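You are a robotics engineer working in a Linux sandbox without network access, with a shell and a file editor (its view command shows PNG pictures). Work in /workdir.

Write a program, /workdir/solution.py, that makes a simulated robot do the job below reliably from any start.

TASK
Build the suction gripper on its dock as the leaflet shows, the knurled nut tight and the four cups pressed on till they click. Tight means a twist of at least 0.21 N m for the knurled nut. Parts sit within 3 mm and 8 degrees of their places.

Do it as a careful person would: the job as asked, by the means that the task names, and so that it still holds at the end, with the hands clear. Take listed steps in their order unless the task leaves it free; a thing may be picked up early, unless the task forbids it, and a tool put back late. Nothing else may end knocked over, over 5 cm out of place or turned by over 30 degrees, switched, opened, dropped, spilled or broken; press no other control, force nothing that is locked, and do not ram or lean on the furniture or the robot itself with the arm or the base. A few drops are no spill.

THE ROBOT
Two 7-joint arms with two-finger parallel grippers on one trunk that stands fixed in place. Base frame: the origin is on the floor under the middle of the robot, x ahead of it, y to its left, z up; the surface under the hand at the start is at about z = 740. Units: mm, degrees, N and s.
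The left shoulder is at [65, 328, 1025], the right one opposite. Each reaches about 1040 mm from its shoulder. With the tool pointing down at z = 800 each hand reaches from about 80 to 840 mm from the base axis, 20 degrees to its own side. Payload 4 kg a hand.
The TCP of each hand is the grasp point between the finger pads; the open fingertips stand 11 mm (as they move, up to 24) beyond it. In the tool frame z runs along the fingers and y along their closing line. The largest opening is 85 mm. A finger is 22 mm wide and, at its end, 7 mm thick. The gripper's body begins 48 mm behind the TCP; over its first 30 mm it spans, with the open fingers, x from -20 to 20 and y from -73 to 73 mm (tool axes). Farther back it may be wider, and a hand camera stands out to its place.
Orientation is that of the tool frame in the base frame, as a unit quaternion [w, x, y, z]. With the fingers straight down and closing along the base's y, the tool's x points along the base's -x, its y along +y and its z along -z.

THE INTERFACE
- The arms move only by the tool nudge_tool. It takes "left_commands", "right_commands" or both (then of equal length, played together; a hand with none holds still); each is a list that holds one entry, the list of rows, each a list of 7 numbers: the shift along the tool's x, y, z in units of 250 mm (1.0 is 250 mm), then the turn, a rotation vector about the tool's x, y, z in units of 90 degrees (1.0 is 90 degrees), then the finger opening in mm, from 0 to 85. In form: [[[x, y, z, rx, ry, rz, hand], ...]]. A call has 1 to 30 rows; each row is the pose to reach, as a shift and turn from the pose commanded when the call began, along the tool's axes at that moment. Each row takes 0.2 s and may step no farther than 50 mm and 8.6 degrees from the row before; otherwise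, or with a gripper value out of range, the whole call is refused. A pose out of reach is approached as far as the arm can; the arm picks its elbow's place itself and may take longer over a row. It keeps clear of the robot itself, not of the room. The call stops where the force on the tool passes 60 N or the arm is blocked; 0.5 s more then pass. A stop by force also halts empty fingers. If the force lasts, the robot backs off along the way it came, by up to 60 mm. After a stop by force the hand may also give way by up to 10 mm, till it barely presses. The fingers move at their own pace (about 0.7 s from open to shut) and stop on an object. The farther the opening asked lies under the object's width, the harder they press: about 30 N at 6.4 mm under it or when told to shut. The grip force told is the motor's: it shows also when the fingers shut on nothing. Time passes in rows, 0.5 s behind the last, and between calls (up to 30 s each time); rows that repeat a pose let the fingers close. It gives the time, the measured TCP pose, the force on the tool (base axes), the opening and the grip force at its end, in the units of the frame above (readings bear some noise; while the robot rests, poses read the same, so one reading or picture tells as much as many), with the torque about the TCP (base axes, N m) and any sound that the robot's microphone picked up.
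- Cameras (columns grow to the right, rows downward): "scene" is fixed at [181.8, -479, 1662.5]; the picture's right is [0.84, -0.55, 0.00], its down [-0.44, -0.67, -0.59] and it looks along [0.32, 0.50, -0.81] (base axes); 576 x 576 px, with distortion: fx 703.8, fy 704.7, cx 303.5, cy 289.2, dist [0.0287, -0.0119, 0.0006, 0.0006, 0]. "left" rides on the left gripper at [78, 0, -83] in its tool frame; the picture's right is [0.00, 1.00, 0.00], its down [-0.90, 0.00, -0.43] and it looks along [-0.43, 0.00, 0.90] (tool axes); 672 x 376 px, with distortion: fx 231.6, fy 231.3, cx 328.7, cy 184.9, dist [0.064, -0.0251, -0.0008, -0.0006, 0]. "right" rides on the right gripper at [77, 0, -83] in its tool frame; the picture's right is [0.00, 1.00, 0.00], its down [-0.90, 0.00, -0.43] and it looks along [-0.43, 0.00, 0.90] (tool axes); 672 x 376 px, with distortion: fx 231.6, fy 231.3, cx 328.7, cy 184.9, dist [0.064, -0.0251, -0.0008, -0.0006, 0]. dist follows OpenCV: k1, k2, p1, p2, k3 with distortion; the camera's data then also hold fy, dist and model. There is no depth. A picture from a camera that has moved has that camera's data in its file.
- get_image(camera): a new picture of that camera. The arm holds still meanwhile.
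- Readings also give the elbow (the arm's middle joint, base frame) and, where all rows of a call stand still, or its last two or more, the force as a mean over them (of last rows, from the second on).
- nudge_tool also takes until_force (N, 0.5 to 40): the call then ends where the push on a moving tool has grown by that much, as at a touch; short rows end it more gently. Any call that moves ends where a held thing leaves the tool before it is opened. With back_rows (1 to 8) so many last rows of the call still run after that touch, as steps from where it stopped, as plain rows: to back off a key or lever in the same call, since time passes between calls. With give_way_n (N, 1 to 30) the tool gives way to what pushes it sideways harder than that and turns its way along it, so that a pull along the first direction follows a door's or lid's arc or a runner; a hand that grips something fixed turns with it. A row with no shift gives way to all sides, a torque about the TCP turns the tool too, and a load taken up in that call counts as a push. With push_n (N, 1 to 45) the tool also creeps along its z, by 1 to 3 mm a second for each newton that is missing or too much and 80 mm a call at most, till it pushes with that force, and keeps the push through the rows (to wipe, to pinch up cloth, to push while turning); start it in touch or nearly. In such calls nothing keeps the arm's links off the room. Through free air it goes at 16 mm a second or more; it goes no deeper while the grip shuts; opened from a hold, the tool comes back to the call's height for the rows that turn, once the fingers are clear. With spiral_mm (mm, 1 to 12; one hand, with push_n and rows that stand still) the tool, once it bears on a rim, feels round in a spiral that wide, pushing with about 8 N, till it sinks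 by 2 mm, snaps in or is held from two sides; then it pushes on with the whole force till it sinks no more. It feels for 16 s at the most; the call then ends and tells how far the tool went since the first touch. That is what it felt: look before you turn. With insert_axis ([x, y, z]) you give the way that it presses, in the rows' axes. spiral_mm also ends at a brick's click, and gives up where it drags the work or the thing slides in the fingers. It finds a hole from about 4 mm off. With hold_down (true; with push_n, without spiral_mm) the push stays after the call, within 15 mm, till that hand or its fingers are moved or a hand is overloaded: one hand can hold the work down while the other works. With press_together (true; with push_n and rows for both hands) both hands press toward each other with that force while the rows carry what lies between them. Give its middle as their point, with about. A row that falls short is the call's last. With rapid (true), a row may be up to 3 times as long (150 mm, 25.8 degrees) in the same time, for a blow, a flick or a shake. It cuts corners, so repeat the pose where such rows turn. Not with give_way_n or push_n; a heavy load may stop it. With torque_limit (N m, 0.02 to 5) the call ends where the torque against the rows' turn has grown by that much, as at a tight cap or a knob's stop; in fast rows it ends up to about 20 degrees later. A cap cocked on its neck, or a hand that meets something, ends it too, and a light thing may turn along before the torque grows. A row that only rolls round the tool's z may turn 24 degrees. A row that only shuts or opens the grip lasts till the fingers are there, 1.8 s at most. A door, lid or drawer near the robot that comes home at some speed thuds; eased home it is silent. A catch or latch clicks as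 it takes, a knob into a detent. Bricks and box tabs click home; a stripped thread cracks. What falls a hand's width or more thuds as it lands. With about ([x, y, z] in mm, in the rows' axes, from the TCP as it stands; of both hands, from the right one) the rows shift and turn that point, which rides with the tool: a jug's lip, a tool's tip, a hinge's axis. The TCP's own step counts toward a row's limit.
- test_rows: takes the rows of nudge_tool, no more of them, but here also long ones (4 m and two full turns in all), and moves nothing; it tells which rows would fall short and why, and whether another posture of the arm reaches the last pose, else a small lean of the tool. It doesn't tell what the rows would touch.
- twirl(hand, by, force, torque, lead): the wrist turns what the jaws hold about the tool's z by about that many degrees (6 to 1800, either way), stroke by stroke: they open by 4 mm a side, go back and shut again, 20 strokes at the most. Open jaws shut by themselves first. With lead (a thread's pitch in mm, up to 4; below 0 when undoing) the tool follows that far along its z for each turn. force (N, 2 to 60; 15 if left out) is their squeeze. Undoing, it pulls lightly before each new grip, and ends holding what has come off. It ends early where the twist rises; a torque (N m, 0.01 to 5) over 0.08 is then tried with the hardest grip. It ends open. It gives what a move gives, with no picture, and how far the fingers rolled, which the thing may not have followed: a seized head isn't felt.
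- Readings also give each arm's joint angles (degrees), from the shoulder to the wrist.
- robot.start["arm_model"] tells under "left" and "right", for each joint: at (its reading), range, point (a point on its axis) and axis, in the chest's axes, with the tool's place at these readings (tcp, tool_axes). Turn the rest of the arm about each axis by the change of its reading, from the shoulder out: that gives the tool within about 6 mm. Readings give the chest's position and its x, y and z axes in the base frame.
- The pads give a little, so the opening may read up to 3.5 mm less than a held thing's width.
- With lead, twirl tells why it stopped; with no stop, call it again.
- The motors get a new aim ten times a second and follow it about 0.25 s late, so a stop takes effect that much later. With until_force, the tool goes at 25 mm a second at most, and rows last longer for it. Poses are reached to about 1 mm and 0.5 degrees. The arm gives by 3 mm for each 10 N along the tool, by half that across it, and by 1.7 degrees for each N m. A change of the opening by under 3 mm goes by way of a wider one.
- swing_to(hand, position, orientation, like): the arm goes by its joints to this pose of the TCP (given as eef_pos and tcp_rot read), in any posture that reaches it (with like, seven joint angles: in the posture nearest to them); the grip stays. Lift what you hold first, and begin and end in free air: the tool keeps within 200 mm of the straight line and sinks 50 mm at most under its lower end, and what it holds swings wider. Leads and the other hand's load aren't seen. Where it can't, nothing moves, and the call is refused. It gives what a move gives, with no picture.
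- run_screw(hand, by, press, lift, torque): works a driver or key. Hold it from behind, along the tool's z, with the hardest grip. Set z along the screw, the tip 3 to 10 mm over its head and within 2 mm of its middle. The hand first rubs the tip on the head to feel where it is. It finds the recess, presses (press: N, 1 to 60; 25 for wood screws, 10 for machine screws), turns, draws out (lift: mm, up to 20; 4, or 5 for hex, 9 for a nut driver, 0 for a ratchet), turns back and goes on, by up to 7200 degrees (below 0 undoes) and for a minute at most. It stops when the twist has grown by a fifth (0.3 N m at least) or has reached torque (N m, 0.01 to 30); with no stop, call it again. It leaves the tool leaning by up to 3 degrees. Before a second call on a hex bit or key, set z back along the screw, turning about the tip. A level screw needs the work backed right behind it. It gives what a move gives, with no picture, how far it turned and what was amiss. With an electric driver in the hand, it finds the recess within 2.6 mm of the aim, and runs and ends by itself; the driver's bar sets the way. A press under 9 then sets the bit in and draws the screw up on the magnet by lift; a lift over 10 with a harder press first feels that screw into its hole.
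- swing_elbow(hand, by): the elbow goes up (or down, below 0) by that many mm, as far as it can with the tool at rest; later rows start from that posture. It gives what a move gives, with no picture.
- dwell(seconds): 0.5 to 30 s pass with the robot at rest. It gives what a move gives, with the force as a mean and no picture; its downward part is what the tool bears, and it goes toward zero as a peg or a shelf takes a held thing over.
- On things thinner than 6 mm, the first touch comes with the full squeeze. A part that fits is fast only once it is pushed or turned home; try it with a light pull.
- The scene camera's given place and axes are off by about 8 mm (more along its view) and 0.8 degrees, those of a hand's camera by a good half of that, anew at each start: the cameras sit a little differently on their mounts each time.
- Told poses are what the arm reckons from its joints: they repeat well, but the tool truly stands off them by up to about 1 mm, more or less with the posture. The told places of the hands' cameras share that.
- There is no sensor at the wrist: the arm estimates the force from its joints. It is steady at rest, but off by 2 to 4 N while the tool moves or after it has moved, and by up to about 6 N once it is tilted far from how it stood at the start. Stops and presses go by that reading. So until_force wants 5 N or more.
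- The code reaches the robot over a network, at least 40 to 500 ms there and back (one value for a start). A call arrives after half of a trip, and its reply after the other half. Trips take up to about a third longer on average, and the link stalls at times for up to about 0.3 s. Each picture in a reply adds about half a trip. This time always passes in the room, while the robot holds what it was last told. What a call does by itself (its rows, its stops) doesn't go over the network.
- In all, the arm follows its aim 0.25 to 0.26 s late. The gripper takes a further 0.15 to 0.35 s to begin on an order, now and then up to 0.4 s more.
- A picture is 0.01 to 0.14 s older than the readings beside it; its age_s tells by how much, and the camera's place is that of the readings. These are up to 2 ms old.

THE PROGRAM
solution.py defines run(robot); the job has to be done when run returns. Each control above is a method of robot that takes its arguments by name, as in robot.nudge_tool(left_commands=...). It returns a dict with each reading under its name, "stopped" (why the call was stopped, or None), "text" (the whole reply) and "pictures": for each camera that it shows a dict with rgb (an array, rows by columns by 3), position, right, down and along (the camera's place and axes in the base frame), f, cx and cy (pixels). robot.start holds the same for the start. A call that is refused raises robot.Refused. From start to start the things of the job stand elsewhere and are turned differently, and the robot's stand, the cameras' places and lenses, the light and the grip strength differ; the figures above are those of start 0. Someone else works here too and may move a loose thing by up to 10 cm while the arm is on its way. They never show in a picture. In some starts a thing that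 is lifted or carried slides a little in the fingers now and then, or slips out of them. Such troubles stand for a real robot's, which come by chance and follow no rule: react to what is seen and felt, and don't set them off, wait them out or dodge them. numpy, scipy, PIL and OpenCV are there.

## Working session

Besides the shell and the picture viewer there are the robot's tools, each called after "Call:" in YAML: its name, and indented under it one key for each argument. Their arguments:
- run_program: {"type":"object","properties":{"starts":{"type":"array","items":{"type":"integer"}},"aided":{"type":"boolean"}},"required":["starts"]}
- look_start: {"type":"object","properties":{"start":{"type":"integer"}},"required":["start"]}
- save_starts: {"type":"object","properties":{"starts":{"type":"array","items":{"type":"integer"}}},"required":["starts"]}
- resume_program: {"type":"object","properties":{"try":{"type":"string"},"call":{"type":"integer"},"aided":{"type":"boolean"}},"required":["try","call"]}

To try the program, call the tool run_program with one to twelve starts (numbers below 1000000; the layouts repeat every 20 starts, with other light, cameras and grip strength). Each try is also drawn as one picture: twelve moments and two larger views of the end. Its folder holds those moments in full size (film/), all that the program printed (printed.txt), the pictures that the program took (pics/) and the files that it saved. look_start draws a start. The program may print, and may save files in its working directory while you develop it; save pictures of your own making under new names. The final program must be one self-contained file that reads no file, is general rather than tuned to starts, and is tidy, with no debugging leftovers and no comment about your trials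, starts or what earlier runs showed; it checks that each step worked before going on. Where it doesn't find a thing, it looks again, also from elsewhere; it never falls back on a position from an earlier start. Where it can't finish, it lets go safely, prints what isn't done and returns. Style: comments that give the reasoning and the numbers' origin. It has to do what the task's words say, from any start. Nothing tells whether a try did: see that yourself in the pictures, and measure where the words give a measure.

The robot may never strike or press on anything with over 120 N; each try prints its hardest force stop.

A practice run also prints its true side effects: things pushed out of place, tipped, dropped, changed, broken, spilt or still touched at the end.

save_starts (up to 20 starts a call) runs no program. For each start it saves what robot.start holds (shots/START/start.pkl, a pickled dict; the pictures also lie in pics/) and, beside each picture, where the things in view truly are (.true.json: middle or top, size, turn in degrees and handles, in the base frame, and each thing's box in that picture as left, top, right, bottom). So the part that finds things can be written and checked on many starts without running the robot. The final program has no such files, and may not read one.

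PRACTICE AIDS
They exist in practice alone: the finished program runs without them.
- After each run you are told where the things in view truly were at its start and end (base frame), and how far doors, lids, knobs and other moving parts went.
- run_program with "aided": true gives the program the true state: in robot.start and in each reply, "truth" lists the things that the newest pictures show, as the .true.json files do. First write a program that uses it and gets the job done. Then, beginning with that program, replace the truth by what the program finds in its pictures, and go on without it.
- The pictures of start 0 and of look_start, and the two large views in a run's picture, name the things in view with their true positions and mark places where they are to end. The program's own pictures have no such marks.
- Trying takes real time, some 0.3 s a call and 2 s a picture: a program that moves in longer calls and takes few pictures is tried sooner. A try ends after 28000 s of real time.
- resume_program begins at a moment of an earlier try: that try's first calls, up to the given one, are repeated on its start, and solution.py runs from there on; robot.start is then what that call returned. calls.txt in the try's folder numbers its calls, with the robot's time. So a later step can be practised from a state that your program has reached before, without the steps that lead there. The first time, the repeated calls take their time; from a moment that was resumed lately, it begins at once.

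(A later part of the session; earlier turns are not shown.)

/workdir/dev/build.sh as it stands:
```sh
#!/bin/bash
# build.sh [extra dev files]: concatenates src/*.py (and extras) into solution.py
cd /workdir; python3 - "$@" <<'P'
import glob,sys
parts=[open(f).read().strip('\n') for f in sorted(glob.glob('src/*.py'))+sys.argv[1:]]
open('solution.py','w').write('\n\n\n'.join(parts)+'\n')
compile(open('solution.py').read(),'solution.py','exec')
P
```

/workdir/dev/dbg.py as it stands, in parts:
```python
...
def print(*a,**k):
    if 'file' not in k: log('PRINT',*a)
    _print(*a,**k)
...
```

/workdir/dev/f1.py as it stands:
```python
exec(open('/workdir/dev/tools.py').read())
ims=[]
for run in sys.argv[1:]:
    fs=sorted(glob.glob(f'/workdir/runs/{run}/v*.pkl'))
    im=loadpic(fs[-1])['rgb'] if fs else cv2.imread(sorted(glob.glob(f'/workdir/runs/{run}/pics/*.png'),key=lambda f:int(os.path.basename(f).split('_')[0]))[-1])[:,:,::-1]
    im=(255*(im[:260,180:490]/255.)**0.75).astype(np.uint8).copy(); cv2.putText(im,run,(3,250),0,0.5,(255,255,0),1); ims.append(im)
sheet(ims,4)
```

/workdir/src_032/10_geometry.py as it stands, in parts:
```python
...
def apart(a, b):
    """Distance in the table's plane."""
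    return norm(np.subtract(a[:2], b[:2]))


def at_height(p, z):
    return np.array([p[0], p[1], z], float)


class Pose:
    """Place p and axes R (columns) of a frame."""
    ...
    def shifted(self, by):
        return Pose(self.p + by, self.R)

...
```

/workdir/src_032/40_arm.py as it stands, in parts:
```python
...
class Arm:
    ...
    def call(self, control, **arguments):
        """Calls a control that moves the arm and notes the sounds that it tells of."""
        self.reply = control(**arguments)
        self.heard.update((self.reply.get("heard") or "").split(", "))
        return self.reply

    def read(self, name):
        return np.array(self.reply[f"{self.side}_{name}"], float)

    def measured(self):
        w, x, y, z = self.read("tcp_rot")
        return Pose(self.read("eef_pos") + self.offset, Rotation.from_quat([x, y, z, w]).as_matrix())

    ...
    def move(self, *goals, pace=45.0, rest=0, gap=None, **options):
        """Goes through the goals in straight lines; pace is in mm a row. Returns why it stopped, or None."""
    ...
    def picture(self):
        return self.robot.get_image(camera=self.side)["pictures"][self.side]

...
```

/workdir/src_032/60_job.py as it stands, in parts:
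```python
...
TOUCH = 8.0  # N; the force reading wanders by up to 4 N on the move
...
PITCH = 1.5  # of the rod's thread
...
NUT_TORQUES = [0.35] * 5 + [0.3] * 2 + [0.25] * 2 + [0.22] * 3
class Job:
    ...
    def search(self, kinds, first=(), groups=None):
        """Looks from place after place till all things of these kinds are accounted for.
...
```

```bash
cd /workdir; cp solution.py solution_final_9ec6.py; for s in 301 305 306; do echo == $s; grep -B1 -A1 twirl runs/034_start$s/calls.txt | tr '\n' ';'; echo; done; sed -n 1,40p src/60_job.py; cat src/40_arm.py
```

```text
== 301
242 607.9 s nudge_tool;243 673.9 s twirl;244 675.1 s nudge_tool;245 736.9 s twirl;246 738.1 s nudge_tool;247 795.2 s twirl;248 796.5 s nudge_tool;249 833.6 s twirl;250 834.8 s nudge_tool;251 881.5 s twirl;252 882.7 s nudge_tool;253 919.0 s twirl;254 920.2 s nudge_tool;255 965.3 s twirl;256 966.5 s nudge_tool;257 978.7 s twirl;258 980.4 s nudge_tool;
== 305
259 616.8 s nudge_tool;260 683.9 s twirl;261 684.9 s nudge_tool;262 745.5 s twirl;263 746.5 s nudge_tool;264 801.2 s twirl;265 802.2 s nudge_tool;266 814.6 s twirl;267 816.1 s nudge_tool;
== 306
265 656.2 s nudge_tool;266 721.3 s twirl;267 722.5 s nudge_tool;268 784.0 s twirl;269 785.2 s nudge_tool;270 840.6 s twirl;271 841.9 s nudge_tool;272 854.5 s twirl;273 855.9 s nudge_tool;
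# ---------------------------------------------------------------- the job

SURVEY = [(380, 500), (680, 400), (680, 130), (380, 170)]  # each arm's camera over its half of the table
# How far over its seat a part is let go at the least. A push on a stem would tip the manifold, which lies loose
# till the nut is on, and it could fling the other stems off as it springs back. The nut's thread starts 10 mm up.
LET_GO = {"stem": 2, "nut": 9}
TOUCH = 8.0  # N; the force reading wanders by up to 4 N on the move
MOST_MOVES, MOST_HITCHES = 90, 8  # in all, for 17 parts that may each need shifting; and for one step
PITCH = 1.5  # of the rod's thread
# N m, asked for call by call; running the nut down takes three. The task wants 0.21, and the wrist's reading is
# rough. A weak grip of 20 N slips on the nut at 0.25 to 0.3, so less is asked for if more is not reached.
NUT_TORQUES = [0.35] * 5 + [0.3] * 2 + [0.25] * 2 + [0.22] * 3


class Job:
    def __init__(self, robot):
        self.robot, self.room = robot, Room()
        self.arms = [Arm(robot, side) for side in ("left", "right")]
        self.planner = Planner(self.room, self.arms)
        self.pick, self.held = None, None  # the part in hand: how it was taken, and its pose in the hand
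        self.plainness = 0.0  # the share of its edges that showed when it was gripped

    # ------------------------------------------------------------ getting about

    def body(self, arm, hand, gap):
        """Points of the hand at this pose, at its present opening and the coming one, and of its load."""
        if self.pick and self.pick.arm is arm:
            hold, load = self.pick.hold, (hand * self.held)(self.pick.part.solid.skin)
            return np.vstack([hand_points(hand, hold.opening, hold.width), load])
        return hand_points(hand, max(gap, arm.opening), min(gap, arm.opening))

    def route(self, arm, goals, gap, terrain):
        """The corners of a way through the goals, as low as leaves 15 mm under the hand and its load."""
        corners = [arm.pose] + goals
        poses = [pose for a, b in zip(corners, corners[1:]) for pose in [a] + arm.steps(a, b, 15)]
        needs = [pose.p[2] + terrain.rise(self.body(arm, pose, gap), 9) + 12 for pose in poses]
        height = max([need for need, pose in zip(needs, poses) if need > pose.p[2]], default=0)
        raised = [Pose(at_height(pose.p, max(pose.p[2], height)), pose.R) for pose in corners]
        corners = [arm.pose] + raised + goals[-1:]
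        return [b for a, b in zip(corners, corners[1:]) if norm(b.p - a.p) + norm(turn_between(a.R, b.R)) > 0.01]
# ---------------------------------------------------------------- the arms

UPPER_ARM, FOREARM, WRIST_TO_TCP = 420.8, 314.3, 309.4  # from robot.start["arm_model"]
JOINT_SIGNS = {"left": np.array([-1, 1, 1, 1, 1, 1, 1]), "right": np.array([1, 1, -1, 1, -1, 1, -1])}
CRUISE = TABLE + 230  # a TCP this high carries any part over the rod
FELL_SHORT = "the pose is out of reach"


class Hitch(Exception):
    """Something went otherwise than planned, and the step has to be tried afresh."""


class Trouble(Exception):
    """Something that the program has no answer to."""


def pointing(yaw, lean=0.0):
    """Tool axes with the fingers down and the camera's side towards the heading yaw.

    A lean above 0 swings the hand's body away from that side, so that the camera rises.
    """
    return turn(Z, yaw) @ turn(Y, -lean) @ np.diag([1.0, -1.0, -1.0])


def yaw_and_lean(hand):
    return heading(hand.R[:, 1]) + 90, float(np.degrees(np.arcsin(hand.R[2, 0])))


def overhead(point, height, yaw=0.0, lean=25.4):
    """The hand's pose with its camera over the point, this high over the table; at 25.4 it looks straight down."""
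    R = pointing(yaw, lean)
    return Pose(at_height(point, TABLE + height) - R @ CAMERA.p, R)


class Arm:
    def __init__(self, robot, side):
        self.robot, self.side, self.reply = robot, side, robot.start
        self.sign = 1 if side == "left" else -1
        self.shoulder = np.array(robot.start["chest position"]) + at_height(
            robot.start["arm_model"][side]["point"][0], 0)
        self.offset = np.zeros(3)
        self.pose, self.gap = self.measured(), 85.0
        self.camera = self.told_camera = CAMERA
        self.tint = np.zeros(2)
        self.park = overhead((490, self.sign * 540), 380, lean=0)
        self.barred, self.heard = [], set()  # poses that did not work; sounds of late

    def call(self, control, **arguments):
        """Calls a control that moves the arm and notes the sounds that it tells of."""
        self.reply = control(**arguments)
        self.heard.update((self.reply.get("heard") or "").split(", "))
        return self.reply

    def read(self, name):
        return np.array(self.reply[f"{self.side}_{name}"], float)

    def measured(self):
        w, x, y, z = self.read("tcp_rot")
        return Pose(self.read("eef_pos") + self.offset, Rotation.from_quat([x, y, z, w]).as_matrix())

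    @property
    def opening(self):
        return float(self.read("finger_gap"))

    def joints(self, pose):
        """Joint angles for a pose with the elbow up (the links' 12 mm offsets left out), or None."""
        wrist = pose.p - WRIST_TO_TCP * pose.axis - self.shoulder
        far = norm(wrist)
        if not 260 < far < UPPER_ARM + FOREARM - 8:
            return None
        azimuth = heading(wrist)
        shoulder = np.degrees(np.arccos(wrist[2] / far)
                              - np.arccos((UPPER_ARM ** 2 - FOREARM ** 2 + far ** 2) / (2 * UPPER_ARM * far)))
        elbow = np.degrees(np.arccos((far ** 2 - UPPER_ARM ** 2 - FOREARM ** 2) / (2 * UPPER_ARM * FOREARM)))
        m = (turn(Z, azimuth) @ turn(Y, shoulder + elbow)).T @ pose.R * [-1, -1, 1]
        return np.array([azimuth, shoulder, 0, elbow, heading(m[:, 2]), np.degrees(np.arccos(m[2, 2])),
                         heading((-m[2, 0], m[2, 1]))])

    def reaches(self, pose, spare=10):
        """Whether the pose is in reach with some degrees to spare, clear of the trunk and the parked arm."""
        j, wrist = self.joints(pose), pose.p - WRIST_TO_TCP * pose.axis
        return (j is not None and abs(j[4]) < 130 - spare and 5 + spare < j[5] < 117 - spare / 2
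                and abs(j[6]) < 175 - spare and abs(j[0]) < 100 and wrist[0] > 290 - 0.8 * min(abs(wrist[1]), 200)
                and min(self.sign * wrist[1], self.sign * pose.p[1]) > -240
                and not any(apart(pose.p, bar.p) < 30 and norm(turn_between(pose.R, bar.R)) < 25
                            for bar in self.barred))

    def between(self, start, goal):
        """The way from start to goal as a function of 0..1, turning the way round that the wrist allows."""
        roll = wrap(yaw_and_lean(goal)[0] - yaw_and_lean(start)[0])
        a, b = self.joints(start), self.joints(goal)
        if a is not None and b is not None and norm(goal.p - start.p) + abs(roll) > 30:
            roll += 360 * round(((b[0] - b[6]) - (a[0] - a[6]) - roll) / 360)
        rest = turn_between(start.R, turn(Z, -roll) @ goal.R)
        return lambda s: Pose(start.p + s * (goal.p - start.p), turn(Z, s * roll) @ start.R @ turn_by(s * rest))

    def steps(self, start, goal, pace):
        """Poses for the rows from start to goal, speeding up and slowing down over about two rows."""
        way = self.between(start, goal)
        turned = sum(norm(turn_between(way(s).R, way(s + 0.25).R)) for s in (0, 0.25, 0.5, 0.75))
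        rows = max(norm(goal.p - start.p) / pace, turned / 8.0)
        sizes = np.ones(max(1, int(np.ceil(rows))))
        if norm(goal.p - start.p) > 25:
            sizes = np.r_[0.5, np.ones(int(np.ceil(max(rows - 1, 0)))), 0.5, 0.2]
        return [way(s) for s in np.cumsum(sizes) / sizes.sum()]

    def move(self, *goals, pace=45.0, rest=0, gap=None, **options):
        """Goes through the goals in straight lines; pace is in mm a row. Returns why it stopped, or None."""
        self.gap = self.gap if gap is None else float(np.clip(gap, 0, 85))
        poses, last = [], self.pose
        for goal in goals:
            poses += self.steps(last, goal, pace)
            last = goal
        poses += [last] * rest
        while poses:
            rows = []
            for pose in poses[:30]:
                turned = turn_between(self.pose.R, pose.R)
                if norm(turned) > 165:
                    break
                rows.append([*(self.pose.local(pose.p) / 250).tolist(), *(turned / 90).tolist(), self.gap])
            self.call(self.robot.nudge_tool, **{f"{self.side}_commands": [rows]}, **options)
            self.pose, poses = poses[len(rows) - 1], poses[len(rows):]
            stopped, now = self.reply["stopped"], self.measured()
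            if not stopped and not options and "short" in self.reply["text"]:
                stopped = FELL_SHORT
            if stopped or "push_n" in options:
                self.pose = now
            if stopped:
                return stopped
        return None

    def grip(self, gap):
        self.move(rest=1, gap=gap)
        return self.opening

    def swing(self, goal):
        """Goes by the joints, into the posture with the elbow up."""
        x, y, z, w = Rotation.from_matrix(goal.R).as_quat().tolist()
        self.call(self.robot.swing_to, hand=self.side, position=(goal.p - self.offset).tolist(),
                  orientation=[w, x, y, z], like=(self.joints(goal) * JOINT_SIGNS[self.side]).tolist())
        self.pose = self.measured()

    @property
    def twisted(self):
        """Near the shoulder's axis the arm can slip into a posture from which it soon runs into a joint's end."""
        joints, upright = self.read("joint angles"), self.joints(self.pose)
        return abs(joints[2]) > 100 or (joints[1] < -10 and upright is not None and upright[1] > 5)

    def untwist(self):
        self.move(Pose(at_height(self.pose.p, max(self.pose.p[2], self.park.p[2])), self.pose.R))
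        self.swing(self.park)

    def raise_elbow(self):
        """The elbow sinks sideways little by little, and the reach is reckoned with it up."""
        if abs(self.read("joint angles")[2]) > 20:
            self.call(self.robot.swing_elbow, hand=self.side, by=300)
            self.pose = self.measured()

    def picture(self):
        return self.robot.get_image(camera=self.side)["pictures"][self.side]

    def view(self, picture):
        """A picture also tells where the hand is, more finely than the readings do."""
        hand = told_pose(picture) * self.told_camera.inverse()
        return View(picture, hand, self.opening, self.camera, self.tint)

    def look(self):
        view = self.view(self.picture())
        self.offset, self.pose = self.offset + view.hand.p - self.measured().p, view.hand
        return view

    def sweep(self, poses):
        """Views from these poses. Their readings' mean also gives the camera's told place in the hand."""
        pictures, mounts = [], []
        for pose in poses:
            self.swing(pose)
            pictures.append(self.picture())
            mounts.append(self.measured().inverse() * told_pose(pictures[-1]))
        self.camera = self.told_camera = Pose(np.mean([mount.p for mount in mounts], 0),
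                                              Rotation.from_matrix([mount.R for mount in mounts]).mean().as_matrix())
        return [self.view(picture) for picture in pictures]
```

```bash
cd /workdir; for d in runs/0[23]*_start*; do n=$(grep -c twirl $d/calls.txt); [ $n -gt 0 ] && echo -n "$(basename $d):$n "; done; echo; grep -h twirl runs/0*_start*/log.txt | tail -30 | cut -c1-420
```

```text
020_start34:8 021_start34:5 022_start34:3 023_start34:7 024_start28:14 025_start34:10 026_start41:4 026_start42:4 026_start43:5 026_start44:4 026_start45:4 026_start46:4 026_start49:4 027_start51:4 027_start52:4 027_start53:4 027_start56:4 027_start57:4 027_start58:5 027_start59:4 028_start47:4 028_start50:8 028_start60:4 028_start61:4 028_start62:4 028_start63:5 028_start64:4 028_start65:4 028_start66:4 028_start68:4 028_start69:6 028_start74:4 029_start100:6 029_start104:4 029_start107:4 029_start110:4 029_start111:5 029_start112:4 029_start113:4 029_start115:4 029_start116:5 029_start117:5 029_start118:4 029_start119:4 030_start221:4 030_start222:4 030_start223:4 030_start225:4 030_start226:4 030_start228:4 030_start229:4 030_start234:4 030_start240:4 030_start247:8 030_start250:7 030_start253:4 031_start253:4 032_start14:4 032_start16:5 032_start17:8 032_start253:4 032_start35:4 032_start41:4 032_start45:5 032_start47:4 032_start52:4 032_start53:4 032_start74:4 032_start8:4 034_start301:8 034_start303:12 034_start305:4 034_start306:4 034_start311:4 034_start312:4 034_start313:4 034_start314:4 034_start315:4 034_start316:4 034_start317:4 034_start318:4 
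 915.3 c313       twirl {'by': 360} [636.7 150.2 912.4] F [-0.1  1.5  0.1] gap 45.2 j [18 47  1 60 -1 74 -7] {'fingers rolled': 1.0, 'strokes': 2} the twist at the wrist rose to the torque asked for ['stopped: the twist at the wrist rose to the torque asked for']
 643.9 c254       twirl {'by': 1080} [586.3 -50.1 918. ] F [-2.  -0.8  0.3] gap 45.2 j [  44   48   36   63  -27   77 -162] {'fingers rolled': 890.0, 'strokes': 6}  
 706.6 c256       twirl {'by': 1080} [586.9 -50.3 916. ] F [0.5 0.9 0.9] gap 45.2 j [  43   48   34   63  -26   77 -163] {'fingers rolled': 720.0, 'strokes': 5}  
 772.6 c258       twirl {'by': 1080} [586.6 -50.3 914.2] F [-1.2 -0.8 -0.6] gap 45.2 j [ 28  46   0  62   0  73 -30] {'fingers rolled': 553.0, 'strokes': 6} the twist at the wrist rose to the torque asked for ['stopped: the twist at the wrist rose to the torque asked for']
 786.3 c260       twirl {'by': 360} [586.7 -50.5 912.3] F [ 0.1  0.9 -0.6] gap 45.2 j [ 28  46   1  62  -1  72 -34] {'fingers rolled': 1.0, 'strokes': 2} the twist at the wrist rose to the torque asked for ['stopped: the twist at the wrist rose to the torque asked for']
 647.3 c244       twirl {'by': 1080} [536.7  50.1 917.4] F [-0.5 -0.1  0.8] gap 45.3 j [  6  49 -51  73  38  75 163] {'fingers rolled': 980.0, 'strokes': 6}  
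 708.0 c246       twirl {'by': 1080} [537.1  50.2 916. ] F [-1.2 -0.3  1.3] gap 45.3 j [  6  48 -50  74  37  73 164] {'fingers rolled': 720.0, 'strokes': 5}  
 763.2 c248       twirl {'by': 1080} [537.2  51.  912.8] F [-0.1 -1.2  1.4] gap 45.6 j [ 18  41 -23  75  17  66  63] {'fingers rolled': 475.0, 'strokes': 5} the twist at the wrist rose to the torque asked for ['stopped: the twist at the wrist rose to the torque asked for']
 811.2 c250       twirl {'by': 360} [536.8  49.7 912.6] F [-1.8 -0.7  0.7] gap 45.6 j [ 18  41 -24  75  18  66  67] {'fingers rolled': 360.0, 'strokes': 5}  
 824.4 c252       twirl {'by': 360} [537.   49.8 912.4] F [-1.1 -0.1  0.4] gap 45.6 j [ 18  42 -24  74  18  67  68] {'fingers rolled': 1.0, 'strokes': 2} the twist at the wrist rose to the torque asked for ['stopped: the twist at the wrist rose to the torque asked for']
 774.6 c271       twirl {'by': 1080} [536.5  50.5 917.8] F [0.4 0.  0.8] gap 45.2 j [  7  48 -49  73  36  75 165] {'fingers rolled': 900.0, 'strokes': 6}  
 838.1 c273       twirl {'by': 1080} [537.1  49.9 914.4] F [-0.6 -0.5  2.6] gap 45.2 j [  6  49 -50  74  37  74 165] {'fingers rolled': 720.0, 'strokes': 5}  
 904.1 c275       twirl {'by': 1080} [536.9  49.9 911. ] F [ 0.4 -0.5  0.6] gap 45.2 j [ 23  40 -14  75   9  66  30] {'fingers rolled': 553.0, 'strokes': 6} the twist at the wrist rose to the torque asked for ['stopped: the twist at the wrist rose to the torque asked for']
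 918.0 c277       twirl {'by': 360} [537.   49.7 911.1] F [ 1.  -0.4  1.1] gap 45.2 j [ 23  40 -14  75  10  66  32] {'fingers rolled': 1.0, 'strokes': 2} the twist at the wrist rose to the torque asked for ['stopped: the twist at the wrist rose to the torque asked for']
 732.5 c280       twirl {'by': 1080} [587.7 150.3 919. ] F [-0.5  0.2  0.9] gap 46.8 j [ -5  48 -49  73  36  74 167] {'fingers rolled': 980.0, 'strokes': 6}  
 793.7 c282       twirl {'by': 1080} [587.7 150.6 915. ] F [0.  0.1 1.1] gap 46.8 j [ -5  48 -49  73  36  73 167] {'fingers rolled': 720.0, 'strokes': 5}  
 848.2 c284       twirl {'by': 1080} [587.9 151.4 914.3] F [ 0.2 -0.3  0.5] gap 46.5 j [  8  41 -20  74  13  67  60] {'fingers rolled': 475.0, 'strokes': 5} the twist at the wrist rose to the torque asked for ['stopped: the twist at the wrist rose to the torque asked for']
 860.9 c286       twirl {'by': 360} [587.9 150.9 914.6] F [ 0.6  0.4 -1. ] gap 45.1 j [  8  41 -20  74  13  67  61] {'fingers rolled': 2.0, 'strokes': 2} the twist at the wrist rose to the torque asked for ['stopped: the twist at the wrist rose to the torque asked for']
 865.9 c315       twirl {'by': 1080} [587.3 -49.8 918.6] F [-0.1  0.6  1.7] gap 46.7 j [  45   48   38   64  -29   77 -170] {'fingers rolled': 880.0, 'strokes': 6}  
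 928.6 c317       twirl {'by': 1080} [587.  -49.4 915.7] F [0.  0.  0.9] gap 46.7 j [  44   48   35   64  -26   76 -162] {'fingers rolled': 710.0, 'strokes': 5}  
 997.0 c319       twirl {'by': 1080} [587.1 -49.5 913.4] F [0.3 0.2 1.3] gap 46.4 j [ 24  46 -10  62   7  73   7] {'fingers rolled': 579.0, 'strokes': 6} the twist at the wrist rose to the torque asked for ['stopped: the twist at the wrist rose to the torque asked for']
1010.9 c321       twirl {'by': 360} [587.1 -49.5 913.6] F [-0.3  1.6  1.1] gap 45.1 j [24 46 -9 62  7 73  5] {'fingers rolled': 1.0, 'strokes': 2} the twist at the wrist rose to the torque asked for ['stopped: the twist at the wrist rose to the torque asked for']
 692.9 c243       twirl {'by': 1080} [487.4  50.2 918.6] F [ 1.1  1.1 -2.5] gap 45.2 j [  3  46 -57  84  40  72 166] {'fingers rolled': 910.0, 'strokes': 6}  
 755.4 c245       twirl {'by': 1080} [487.4  50.5 915.1] F [ 0.3 -0.1 -2.1] gap 45.2 j [  2  46 -57  84  39  71 166] {'fingers rolled': 720.0, 'strokes': 5}  
 822.1 c247       twirl {'by': 1080} [487.5  50.5 912.2] F [-0.2  0.8 -0.3] gap 45.2 j [ 22  35 -17  86  11  60  30] {'fingers rolled': 553.0, 'strokes': 6} the twist at the wrist rose to the torque asked for ['stopped: the twist at the wrist rose to the torque asked for']
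 835.9 c249       twirl {'by': 360} [487.7  50.  912. ] F [ 1.8  1.6 -0.3] gap 45.2 j [ 22  35 -18  85  11  61  31] {'fingers rolled': 1.0, 'strokes': 2} the twist at the wrist rose to the torque asked for ['stopped: the twist at the wrist rose to the torque asked for']
 643.2 c254       twirl {'by': 1080} [486.3  49.9 919. ] F [-0.7 -0.6  1.4] gap 45.6 j [  4  45 -54  84  38  71 168] {'fingers rolled': 900.0, 'strokes': 6}  
 705.1 c256       twirl {'by': 1080} [486.2  50.4 917.2] F [-1.8 -1.1  2.8] gap 46.4 j [  3  46 -56  84  38  71 168] {'fingers rolled': 720.0, 'strokes': 5}  
 770.3 c258       twirl {'by': 1080} [486.2  50.1 913.9] F [-2.1 -1.   1.3] gap 45.1 j [ 23  35 -17  85  11  62  30] {'fingers rolled': 552.0, 'strokes': 6} the twist at the wrist rose to the torque asked for ['stopped: the twist at the wrist rose to the torque asked for']
 783.5 c260       twirl {'by': 360} [486.3  49.9 914.1] F [-0.9 -0.9  2.7] gap 45.1 j [ 22  35 -18  85  11  62  33] {'fingers rolled': 2.0, 'strokes': 2} the twist at the wrist rose to the torque asked for ['stopped: the twist at the wrist rose to the torque asked for']
```

```bash
cd /workdir; cat > dev/nut1.py <<'E'
np.set_printoptions(precision=2,suppress=True,linewidth=200)
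def run(robot):
    s=robot.start
    print(s['text'][:900])
    side='right' if abs(s['right_eef_pos'][1]-100)<20 else 'left'
    robot.start=dict(s,arm_model={side:{'point':[[0,0,0]]}})
    arm=Arm(robot,side); arm.gap=arm.opening
    seated=arm.pose.shifted(-9*Z); height=9
    for torque in NUT_TORQUES[:6]:
        r=arm.call(robot.twirl, hand=side, by=1080 if height else 360, force=15, torque=torque, lead=PITCH)
        arm.pose, arm.gap = arm.measured(), arm.opening
        print('TWIRL',torque,height,r['t'],arm.pose.p,arm.gap,arm.read('joint angles'),arm.read('force'),arm.read('moment'),{a:b for a,b in r.items() if not a.startswith(('left','right','chest')) and a not in('t','text','pictures','truth')})
        height = max(height - PITCH * arm.reply["fingers rolled"] / 360, 0)
        st=arm.move(Pose(at_height(arm.pose.p, seated.p[2] + height), arm.pose.R), pace=2.5, rest=1)
        print('  moved',st,arm.measured().p,arm.read('joint angles'),arm.read('force'))
E
dev/build.sh dev/nut1.py
```

```text
(no output)
```

Call:
resume_program:
  try: "034_start303"
  call: 235

```text
start 303: the program ran to its end; ended at 931 s after 12 calls; force stops 0; side effects: none; picture: runs/035_start303/film.png
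truly, at the start (base frame, mm): marker sleeve middle [655.0, 160.0, 763.0], turned -149.0 degrees; bumper ring middle [347.0, 26.0, 749.0], turned 56.0 degrees; manifold middle [425.0, 460.0, 756.0], turned -61.0 degrees; stem retainer middle [637.0, 307.0, 749.0], turned -54.0 degrees; bronze filter middle [617.0, -307.0, 749.0], turned 98.0 degrees; cup stem middle [686.0, 76.0, 765.0], turned 42.0 degrees; bronze filter middle [386.0, -198.0, 749.0], turned -70.0 degrees; cup stem middle [710.0, -304.0, 765.0], turned 23.0 degrees; bronze filter middle [581.0, -145.0, 763.0], turned 162.0 degrees; cup stem middle [417.0, -342.0, 765.0], turned 80.0 degrees; bronze filter middle [390.0, -89.0, 749.0], turned 172.0 degrees; cup stem middle [599.0, 54.0, 765.0], turned -115.0 degrees; knurled nut middle [377.0, 172.0, 747.0], turned 95.0 degrees; suction cup middle [567.0, -353.0, 758.0], turned 163.0 degrees; suction cup middle [670.0, -123.0, 758.0], turned 116.0 degrees; suction cup middle [400.0, -275.0, 758.0], turned -9.0 degrees
truly, at the end (base frame, mm): marker sleeve middle [487.0, 100.0, 785.0], turned -149.0 degrees; bumper ring middle [487.0, 100.0, 817.0], turned 54.0 degrees; manifold middle [487.0, 100.0, 844.0], turned -92.0 degrees; stem retainer middle [487.0, 99.0, 877.0], turned -93.0 degrees; bronze filter middle [486.0, 48.0, 841.0], turned 107.0 degrees; cup stem middle [435.0, 101.0, 876.0], turned 42.0 degrees; bronze filter middle [489.0, 152.0, 841.0], turned -68.0 degrees; cup stem middle [485.0, 47.0, 876.0], turned 23.0 degrees; bronze filter middle [435.0, 101.0, 841.0], turned 162.0 degrees; cup stem middle [489.0, 152.0, 876.0], turned 79.0 degrees; bronze filter middle [539.0, 98.0, 841.0], turned 160.0 degrees; cup stem middle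 [539.0, 98.0, 876.0], turned -117.0 degrees; knurled nut middle [487.0, 100.0, 893.0], turned 67.0 degrees; suction cup middle [567.0, -353.0, 758.0], turned 163.0 degrees; suction cup middle [670.0, -123.0, 758.0], turned 116.0 degrees; suction cup middle [400.0, -275.0, 758.0], turned -9.0 degrees
t: 594.8
left_eef_pos: [486.9, 99.9, 922.1]
left_tcp_rot: [0.001, -0.642, 0.767, 0.002]
left_force: [-1.3, 0.8, 0.8]
left_moment: [-0.09, -0.25, 0.15]
left_finger_gap: 30.0
left_finger_force: 23.5
left_joint angles: [22.8, 30.9, -8.6, 89.1, 5.3, 60.6, 67.3]
left_elbow: [259.9, 252.0, 1386.0]
right_eef_pos: [414.4, -539.8, 1037.9]
right_tcp_rot: [0.001, 1.0, 0.003, 0.003]
right_force: [-0.1, 1.8, 1.8]
right_moment: [-0.27, -0.04, 0.08]
right_finger_gap: 84.8
right_finger_force: 0.0
right_joint angles: [-5.9, 15.7, 33.1, 91.7, -9.0, 74.8, 40.5]
right_elbow: [175.8, -347.9, 1429.0]
left joints allow a turn about the tool's z of: [150.0, -300.0]
chest position: [-0.1, 0.1, 1024.8]
chest axes: [[1.0, 0.0, 0.0], [0.0, 1.0, 0.0], [0.0, 0.0, 1.0]]
TWIRL 0.35 9 658.6 [486.9 100.  918.8] 45.6 [ -4.2  42.4 -56.7  89.5  37.8  67.9 170.2] [-1.5  0.3  0. ] [ 0.   -0.25  0.09] {'stopped': None, 'fingers rolled': 850.0, 'strokes': 6}
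  moved None [486.9 100.  918.8] [ -4.2  42.4 -56.7  89.5  37.8  67.9 170.2] [-1.4  0.1  0.5]
TWIRL 0.35 5.458333333333334 721.0 [486.7 100.4 916. ] 45.6 [ -8.   47.1 -65.6  89.8  44.3  71.2 175.5] [-2.1 -0.9  0.5] [ 0.12 -0.25  0.16] {'stopped': None, 'fingers rolled': 730.0, 'strokes': 5}
  moved None [486.7 100.4 916. ] [ -8.5  48.  -67.3  89.8  45.6  72.1 174.5] [-1.5 -0.3  1.1]
TWIRL 0.35 2.4166666666666674 792.5 [487.  100.7 913.8] 45.6 [  6.5  34.7 -33.8  90.7  20.9  59.9  75.7] [-1.4 -0.1  0.5] [-0.03 -0.3   0.09] {'stopped': None, 'fingers rolled': 650.0, 'strokes': 6}
  moved None [486.8 100.8 912.7] [  6.5  34.7 -33.8  90.8  20.9  59.8  75.6] [-0.7 -0.3 -0.2]
TWIRL 0.35 0 812.8 [487.1 100.5 912.7] 45.6 [  2.2  37.4 -42.6  90.3  27.7  62.3 105.9] [-1.7  0.6 -0.7] [-0.11 -0.26  0.15] {'stopped': 'the twist at the wrist rose to the torque asked for', 'fingers rolled': 83.0, 'strokes': 2}
  moved None [487.1 100.5 912.7] [  2.2  37.4 -42.6  90.3  27.7  62.3 105.9] [-1.2  1.2 -0.1]
TWIRL 0.35 0 861.8 [486.9 100.3 913.6] 45.9 [  4.3  36.1 -38.8  90.4  25.2  61.4  96.7] [-1.   0.5  0.9] [-0.19 -0.22  0.12] {'stopped': None, 'fingers rolled': 360.0, 'strokes': 5}
  moved None [486.9 100.2 913.5] [  4.3  36.1 -38.8  90.4  25.2  61.4  96.7] [-1.2  1.   0.4]
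TWIRL 0.3 0 929.2 [486.3 100.1 915.3] 46.5 [ 25.1  30.3  -4.3  91.3   2.1  57.6 -51.7] [-0.3 -0.6  0.3] [ 0.04 -0.04  0.1 ] {'stopped': None, 'fingers rolled': 360.0, 'strokes': 8}
  moved None [486.2 100.1 912.9] [ 25.1  30.4  -4.3  91.5   2.1  57.2 -51.7] [-1.2  0.4  1.1]
```

```bash
cd /workdir; cat > dev/nut2.py <<'E'
np.set_printoptions(precision=2,suppress=True,linewidth=200)
def run(robot):
    s=robot.start
    print(s['text'][:1200])
    side='left'
    robot.start=dict(s,arm_model={side:{'point':[[0,0,0]]}})
    arm=Arm(robot,side); arm.gap=arm.opening
    r=arm.call(robot.twirl, hand=side, by=360, force=15, torque=0.35, lead=PITCH)
    print('TWIRL',r['text'])
    arm.picture()
E
dev/build.sh dev/nut2.py; cd runs; OMP_NUM_THREADS=1 python3 ../dev/f1.py 034_*; cp ../tmp/m.png ../tmp/m_f1.png; python3 ../dev/g2.py 034_*; cp ../tmp/m.png ../tmp/m_g2.png
```

```text
034_start301 4 184_right.png
Traceback (most recent call last):
  File "/workdir/runs/../dev/g2.py", line 19, in <module>
    im=(255*(best[1][35:245,225:435]/255.)**0.75).astype(np.uint8).copy(); cv2.putText(im,run[9:]+' '+best[2][:3],(3,204),0,0.45,(255,255,0),1); ims.append(im); print(run,best[0],best[2])
             ~~~~~~~^^^^^^^^^^^^^^^^
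TypeError: 'NoneType' object is not subscriptable
```

Call:
resume_program:
  try: "034_start303"
  call: 243

```text
start 303: the program ran to its end; ended at 884 s after 2 calls; force stops 0; side effects: none; picture: runs/036_start303/film.png
truly, at the start (base frame, mm): marker sleeve middle [655.0, 160.0, 763.0], turned -149.0 degrees; bumper ring middle [347.0, 26.0, 749.0], turned 56.0 degrees; manifold middle [425.0, 460.0, 756.0], turned -61.0 degrees; stem retainer middle [637.0, 307.0, 749.0], turned -54.0 degrees; bronze filter middle [617.0, -307.0, 749.0], turned 98.0 degrees; cup stem middle [686.0, 76.0, 765.0], turned 42.0 degrees; bronze filter middle [386.0, -198.0, 749.0], turned -70.0 degrees; cup stem middle [710.0, -304.0, 765.0], turned 23.0 degrees; bronze filter middle [581.0, -145.0, 763.0], turned 162.0 degrees; cup stem middle [417.0, -342.0, 765.0], turned 80.0 degrees; bronze filter middle [390.0, -89.0, 749.0], turned 172.0 degrees; cup stem middle [599.0, 54.0, 765.0], turned -115.0 degrees; knurled nut middle [377.0, 172.0, 747.0], turned 95.0 degrees; suction cup middle [567.0, -353.0, 758.0], turned 163.0 degrees; suction cup middle [670.0, -123.0, 758.0], turned 116.0 degrees; suction cup middle [400.0, -275.0, 758.0], turned -9.0 degrees
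truly, at the end (base frame, mm): marker sleeve middle [487.0, 100.0, 785.0], turned -149.0 degrees; bumper ring middle [487.0, 100.0, 817.0], turned 54.0 degrees; manifold middle [487.0, 100.0, 844.0], turned -91.0 degrees; stem retainer middle [487.0, 99.0, 877.0], turned -92.0 degrees; cup stem middle [435.0, 100.0, 876.0], turned 42.0 degrees; cup stem middle [486.0, 47.0, 876.0], turned 24.0 degrees; cup stem middle [539.0, 98.0, 876.0], turned -116.0 degrees; knurled nut middle [487.0, 100.0, 893.0], turned 64.0 degrees; suction cup middle [567.0, -353.0, 758.0], turned 163.0 degrees; suction cup middle [670.0, -123.0, 758.0], turned 116.0 degrees; suction cup middle [400.0, -275.0, 758.0], turned -9.0 degrees; suction cup middle [437.0, -135.0, 772.0], turned -78.0 degrees; parts board middle [522.0, -155.0, 751.0], turned -90.0 degrees; gripper leaflet middle [851.0, 42.0, 873.0], turned -91.0 degrees
t: 881.6
left_eef_pos: [491.8, 128.8, 912.4]
left_tcp_rot: [0.002, 0.807, -0.59, -0.004]
left_force: [-1.9, 1.0, -0.8]
left_moment: [-0.11, -0.26, 0.02]
left_finger_gap: 0.0
left_finger_force: 18.9
left_joint angles: [-12.9, 52.5, -74.1, 90.1, 51.1, 77.7, 5.1]
left_elbow: [379.9, 414.0, 1286.0]
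right_eef_pos: [414.4, -539.8, 1037.9]
right_tcp_rot: [0.001, 1.0, 0.003, 0.003]
right_force: [0.6, 0.5, 2.7]
right_moment: [0.07, -0.06, 0.02]
right_finger_gap: 84.8
right_finger_force: 0.0
right_joint angles: [-6.0, 15.7, 32.9, 91.7, -8.9, 74.8, 40.5]
right_elbow: [175.8, -348.9, 1429.0]
left joints allow a turn about the tool's z of: [180.0, -280.0]
chest position: [-0.1, 0.1, 1024.8]
chest axes: [[1.0, 0.0, 0.0], [0.0, 1.0, 0.0], [0.0, 0.0, 1.0]]
TWIRL t: 883.9
left_eef_pos: [491.8, 128.8, 912.3]
left_tcp_rot: [0.002, 0.807, -0.59, -0.004]
left_force: [-1.8, -0.2, 0.7]
left_mean force: [-2.23, -0.4, 0.36]
left_moment: [0.06, -0.29, 0.1]
left_finger_gap: 0.0
left_finger_force: 19.3
left_joint angles: [-12.9, 52.5, -74.1, 90.1, 51.1, 77.7, 5.1]
left_elbow: [379.9, 414.0, 1286.0]
right_eef_pos: [414.4, -539.8, 1037.9]
right_tcp_rot: [0.001, 1.0, 0.003, 0.003]
right_force: [0.7, 0.6, 2.6]
right_mean force: [0.65, 0.52, 2.58]
right_moment: [0.04, -0.04, 0.03]
right_finger_gap: 84.8
right_finger_force: 0.0
right_joint angles: [-6.0, 15.7, 32.9, 91.7, -8.9, 74.8, 40.5]
right_elbow: [175.8, -348.9, 1429.0]
chest position: [-0.1, 0.1, 1024.8]
chest axes: [[1.0, 0.0, 0.0], [0.0, 1.0, 0.0], [0.0, 0.0, 1.0]]
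fingers rolled: 0.0
strokes: 0
stopped: the jaws are shut, and hold nothing
```

View /workdir/tmp/m_f1.png

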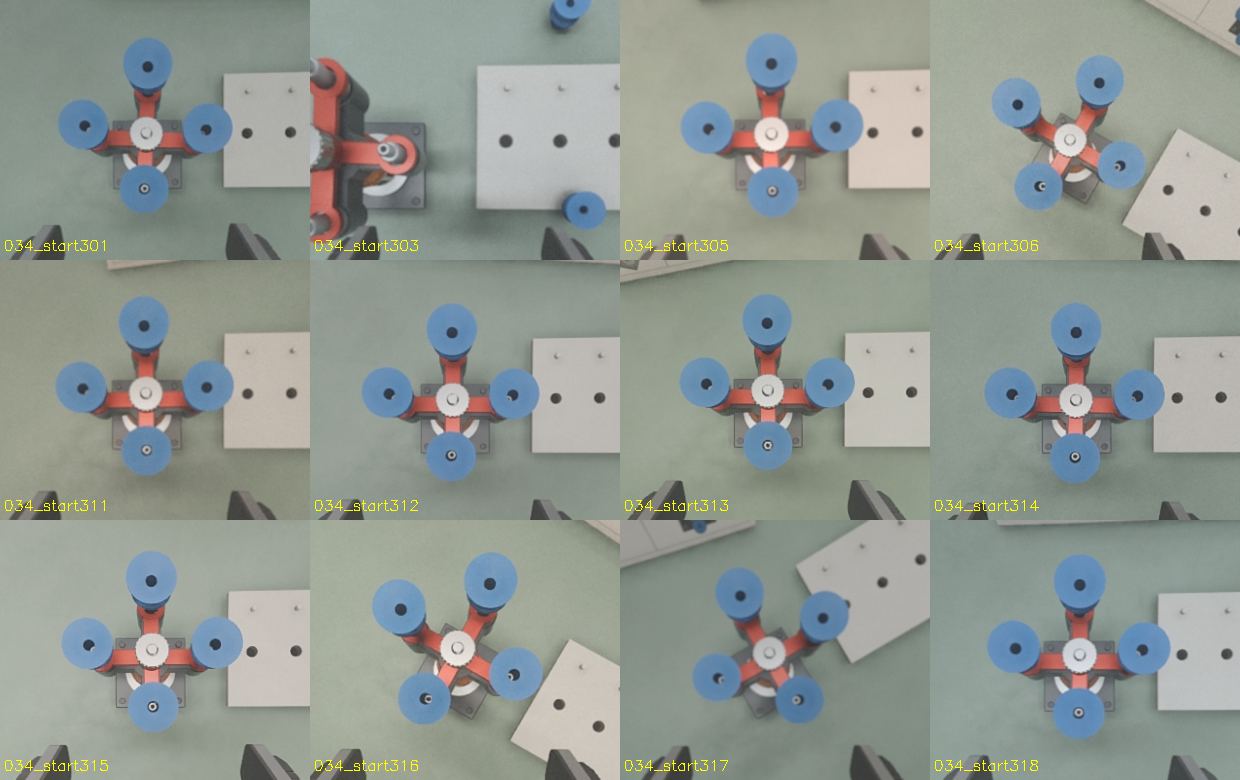

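View /workdir/tmp/m_g2.png

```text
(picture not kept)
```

```bash
cd /workdir; cat > dev/nut3.py <<'E'
np.set_printoptions(precision=2,suppress=True,linewidth=200)
def run(robot):
    s=robot.start
    side='left'
    robot.start=dict(s,arm_model={side:{'point':[[0,0,0]]}})
    arm=Arm(robot,side); arm.gap=arm.opening
    seat=np.array([486.9,99.9,912.4]); height=max(arm.pose.p[2]-seat[2],0)
    print('START',arm.pose.p,arm.gap,arm.read('joint angles'))
    def tw(by,torque):
        r=arm.call(robot.twirl, hand=side, by=by, force=15, torque=torque, lead=PITCH)
        arm.pose, arm.gap = arm.measured(), arm.opening
        print('TWIRL',by,torque,r['t'],arm.pose.p,arm.gap,arm.read('joint angles').round(),arm.read('force'),{a:b for a,b in r.items() if not a.startswith(('left','right','chest')) and a not in('t','text','pictures','truth')})
    for k in range(2):
        tw(1080 if height else 360,0.35)
        height = max(height - PITCH * arm.reply["fingers rolled"] / 360, 0)
        arm.move(Pose(at_height(arm.pose.p, seat[2] + height), arm.pose.R), pace=2.5, rest=1)
    for torque in (0.35,0.35,0.3,0.3,0.25,0.25):
        on=Pose(seat,arm.pose.R)
        if apart(arm.pose.p,seat)>2 or arm.opening<35:
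            print('recentre')
            arm.move(arm.pose.shifted(30*Z),pace=10)
            arm.move(on.shifted(30*Z),pace=10,rest=4,gap=45)
            arm.move(on,pace=2.5,rest=1,until_force=TOUCH)
        else:
            arm.move(Pose(at_height(arm.pose.p, seat[2]), arm.pose.R), pace=2.5, rest=1)
        tw(30,torque)
E
dev/build.sh dev/nut3.py; cd runs; python3 ../dev/g2.py $(ls -d 034_* | grep -v 303); cp ../tmp/m.png ../tmp/m_g2.png
python3 - <<'P'
import glob,re
for f in sorted(glob.glob('/workdir/runs/0*_start*/log.txt')):
    L=[l for l in open(f) if 'twirl' in l]
    if not L: continue
    out=[]
    for l in L:
        m=re.search(r"'by': (\d+)\} \[([^\]]*)\].*'fingers rolled': ([-\d.]+), 'strokes': (\d+)",l)
        if m: out.append('%s/%s%s'%(m[3][:-2],m[4],'!' if 'rose' in l else '')); 
    P=[list(map(float,re.search(r"\} \[([^\]]*)\]",l)[1].split())) for l in L]
    d=max(((p[0]-P[0][0])**2+(p[1]-P[0][1])**2)**.5 for p in P)
    print(f.split('/')[3],' '.join(out),'drift %.1f'%d)
P
```

```text
034_start301 4 184_right.png
034_start305 4 199_right.png
034_start306 4 194_right.png
034_start311 4 162_right.png
034_start312 4 220_left.png
034_start313 4 234_right.png
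034_start314 4 185_right.png
034_start315 4 284_left.png
034_start316 4 204_left.png
034_start317 4 178_right.png
034_start318 4 188_right.png
012_start0 1000/6 720/5 449/5! drift 1.7
012_start1 890/6 720/5 553/6! drift 0.6
012_start4 880/6 720/5 584/6! drift 0.7
013_start1 890/6 720/5 720/5 193/4! drift 0.6
013_start2 900/6 720/5 553/6! drift 0.5
013_start3 850/6 720/5 611/6! drift 0.5
013_start5 980/6 720/5 476/5! drift 0.8
015_start1 890/6 720/5 553/6! drift 0.5
015_start6 940/6 720/5 502/5! drift 0.7
016_start10 870/6 720/5 579/6! drift 1.4
016_start7 900/6 720/5 552/6! drift 0.7
016_start9 900/6 720/5 553/6! drift 0.3
017_start11 890/6 720/5 578/6! drift 0.5
017_start12 890/6 720/5 587/6! drift 1.5
017_start13 870/6 720/5 578/6! drift 0.4
017_start16 900/6 720/5 552/7! drift 0.9
017_start18 890/6 720/5 720/5 373/5! drift 1.1
017_start19 900/6 720/5 547/6! drift 0.6
018_start17 880/6 720/5 705/6 1/2! drift 0.7
019_start20 1000/6 720/5 450/5! drift 0.4
019_start28 910/6 720/5 553/6! drift 0.8
019_start34 900/6 720/5 720/5 720/6 720/5 320/4! drift 1.1
019_start35 870/6 720/5 594/6! drift 1.6
025_start34 900/6 720/5 720/5 360/3 360/3 194/4! 360/7 360/3 17/2! 244/6! drift 1.4
026_start41 900/6 710/5 553/6! 1/2! drift 0.7
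026_start42 900/6 720/5 552/6! 1/2! drift 1.2
026_start43 850/6 720/5 659/6 30/2! 259/4! drift 0.8
026_start44 880/6 720/5 578/6! 1/2! drift 0.4
026_start45 990/6 720/5 475/5! 1/2! drift 0.8
026_start46 940/6 720/5 502/5! 1/2! drift 0.3
026_start49 980/6 720/5 475/5! 0/2! drift 1.1
027_start51 890/6 720/5 552/6! 235/8! drift 1.4
027_start52 890/6 720/5 553/6! 1/2! drift 0.6
027_start53 870/6 720/5 578/6! 1/2! drift 0.3
027_start56 910/6 720/5 553/6! 2/2! drift 0.5
027_start57 880/6 720/5 578/6! 1/2! drift 0.8
027_start58 890/6 720/5 578/6! 313/7 116/5! drift 0.7
027_start59 910/6 720/5 558/6! 1/2! drift 1.2
028_start47 900/6 720/5 553/6! 8/2! drift 0.9
028_start50 880/6 720/5 634/6 360/4 163/4! 360/4 360/9 48/2! drift 1.1
028_start60 1000/6 720/5 475/5! 1/2! drift 0.5
028_start61 900/6 710/5 553/6! 1/2! drift 0.4
028_start62 900/6 720/5 553/6! 1/2! drift 0.7
028_start63 850/6 720/5 604/6! 360/8 15/2! drift 0.9
028_start64 880/6 720/5 578/6! 1/2! drift 0.5
028_start65 980/6 720/5 475/5! 1/2! drift 0.1
028_start66 930/6 720/5 502/5! 1/2! drift 0.7
028_start68 900/6 720/5 553/6! 57/4! drift 0.4
028_start69 980/6 720/5 476/5! 360/3 360/4 1/2! drift 1.2
028_start74 910/6 720/5 558/6! 57/4! drift 0.6
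031_start253 870/6 720/5 578/6! 1/2! drift 0.9
032_start14 900/6 720/5 553/6! 1/2! drift 0.7
032_start16 900/6 720/5 552/7! 360/7 2/2! drift 0.9
032_start17 880/6 720/5 720/5 360/3 180/4! 360/4 360/4 2/2! drift 0.7
032_start253 870/6 720/5 578/6! 2/2! drift 0.9
032_start35 880/6 720/5 579/6! 1/2! drift 0.4
032_start41 890/6 720/5 553/6! 1/2! drift 0.6
032_start45 980/6 720/5 475/5! 360/5 1/2! drift 1.0
032_start47 900/6 720/5 553/6! 1/2! drift 0.9
032_start52 980/6 720/5 475/5! 2/2! drift 1.1
032_start53 880/6 710/5 579/6! 1/2! drift 0.5
032_start74 910/6 720/5 553/6! 1/2! drift 0.4
032_start8 900/6 720/5 552/6! 2/2! drift 0.5
```

Call:
resume_program:
  try: "034_start303"
  call: 239

```text
start 303: the program ran to its end; ended at 965 s after 16 calls; force stops 0; side effects: none; picture: runs/037_start303/film.png
truly, at the start (base frame, mm): marker sleeve middle [655.0, 160.0, 763.0], turned -149.0 degrees; bumper ring middle [347.0, 26.0, 749.0], turned 56.0 degrees; manifold middle [425.0, 460.0, 756.0], turned -61.0 degrees; stem retainer middle [637.0, 307.0, 749.0], turned -54.0 degrees; bronze filter middle [617.0, -307.0, 749.0], turned 98.0 degrees; cup stem middle [686.0, 76.0, 765.0], turned 42.0 degrees; bronze filter middle [386.0, -198.0, 749.0], turned -70.0 degrees; cup stem middle [710.0, -304.0, 765.0], turned 23.0 degrees; bronze filter middle [581.0, -145.0, 763.0], turned 162.0 degrees; cup stem middle [417.0, -342.0, 765.0], turned 80.0 degrees; bronze filter middle [390.0, -89.0, 749.0], turned 172.0 degrees; cup stem middle [599.0, 54.0, 765.0], turned -115.0 degrees; knurled nut middle [377.0, 172.0, 747.0], turned 95.0 degrees; suction cup middle [567.0, -353.0, 758.0], turned 163.0 degrees; suction cup middle [670.0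, -123.0, 758.0], turned 116.0 degrees; suction cup middle [400.0, -275.0, 758.0], turned -9.0 degrees
truly, at the end (base frame, mm): marker sleeve middle [487.0, 100.0, 785.0], turned -149.0 degrees; bumper ring middle [487.0, 100.0, 817.0], turned 54.0 degrees; manifold middle [487.0, 100.0, 844.0], turned -91.0 degrees; stem retainer middle [487.0, 99.0, 877.0], turned -93.0 degrees; cup stem middle [435.0, 101.0, 876.0], turned 42.0 degrees; cup stem middle [485.0, 47.0, 876.0], turned 23.0 degrees; cup stem middle [489.0, 152.0, 876.0], turned 79.0 degrees; cup stem middle [539.0, 98.0, 876.0], turned -117.0 degrees; knurled nut middle [487.0, 100.0, 893.0], turned 67.0 degrees; suction cup middle [567.0, -353.0, 758.0], turned 163.0 degrees; suction cup middle [670.0, -123.0, 758.0], turned 116.0 degrees; suction cup middle [400.0, -275.0, 758.0], turned -9.0 degrees; suction cup middle [437.0, -135.0, 772.0], turned -78.0 degrees; parts board middle [522.0, -155.0, 751.0], turned -90.0 degrees; gripper leaflet middle [851.0, 42.0, 873.0], turned -91.0 degrees
START [487.  100.1 914.9] 45.6 [ -7.8  48.4 -66.9  89.   45.5  73.  174.8]
TWIRL 1080 0.35 792.4 [486.9 100.4 912. ] 45.6 [  6.  35. -34.  90.  21.  61.  77.] [-1.3 -0.4  0.5] {'stopped': None, 'fingers rolled': 650.0, 'strokes': 6}
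TWIRL 360 0.35 863.6 [487.  100.3 913.6] 45.6 [-10.  51. -71.  90.  49.  74. 175.] [-1.2 -0.4  0.1] {'stopped': None, 'fingers rolled': 355.0, 'strokes': 10}
TWIRL 30 0.35 886.3 [487.2 100.4 911.7] 45.9 [ -7.  46. -63.  91.  43.  69. 148.] [-1.2  0.1  0.6] {'stopped': None, 'fingers rolled': 30.0, 'strokes': 2}
TWIRL 30 0.35 900.2 [487.2 100.5 912.8] 45.9 [ -6.  43. -58.  91.  39.  66. 136.] [-1.7  0.4  1. ] {'stopped': None, 'fingers rolled': 30.0, 'strokes': 1}
TWIRL 30 0.3 915.7 [486.8 100.3 912.4] 47.3 [ -7.  46. -64.  90.  44.  70. 167.] [-1.5  0.1  0.3] {'stopped': None, 'fingers rolled': 30.0, 'strokes': 2}
TWIRL 30 0.3 937.8 [486.5 100.2 912.9] 46.8 [ -2.  40. -51.  91.  34.  64. 124.] [-1.1  0.   0.1] {'stopped': None, 'fingers rolled': 30.0, 'strokes': 2}
TWIRL 30 0.25 951.8 [486.1 100.4 912.3] 46.5 [ -3.  41. -53.  91.  36.  65. 131.] [-0.7 -0.7  0.1] {'stopped': 'the twist at the wrist rose to the torque asked for', 'fingers rolled': 2.0, 'strokes': 2}
TWIRL 30 0.25 964.9 [486.  100.4 912.4] 45.6 [ -3.  41. -53.  91.  36.  65. 131.] [-2.1 -0.2  2. ] {'stopped': 'the twist at the wrist rose to the torque asked for', 'fingers rolled': 0.0, 'strokes': 2}
```

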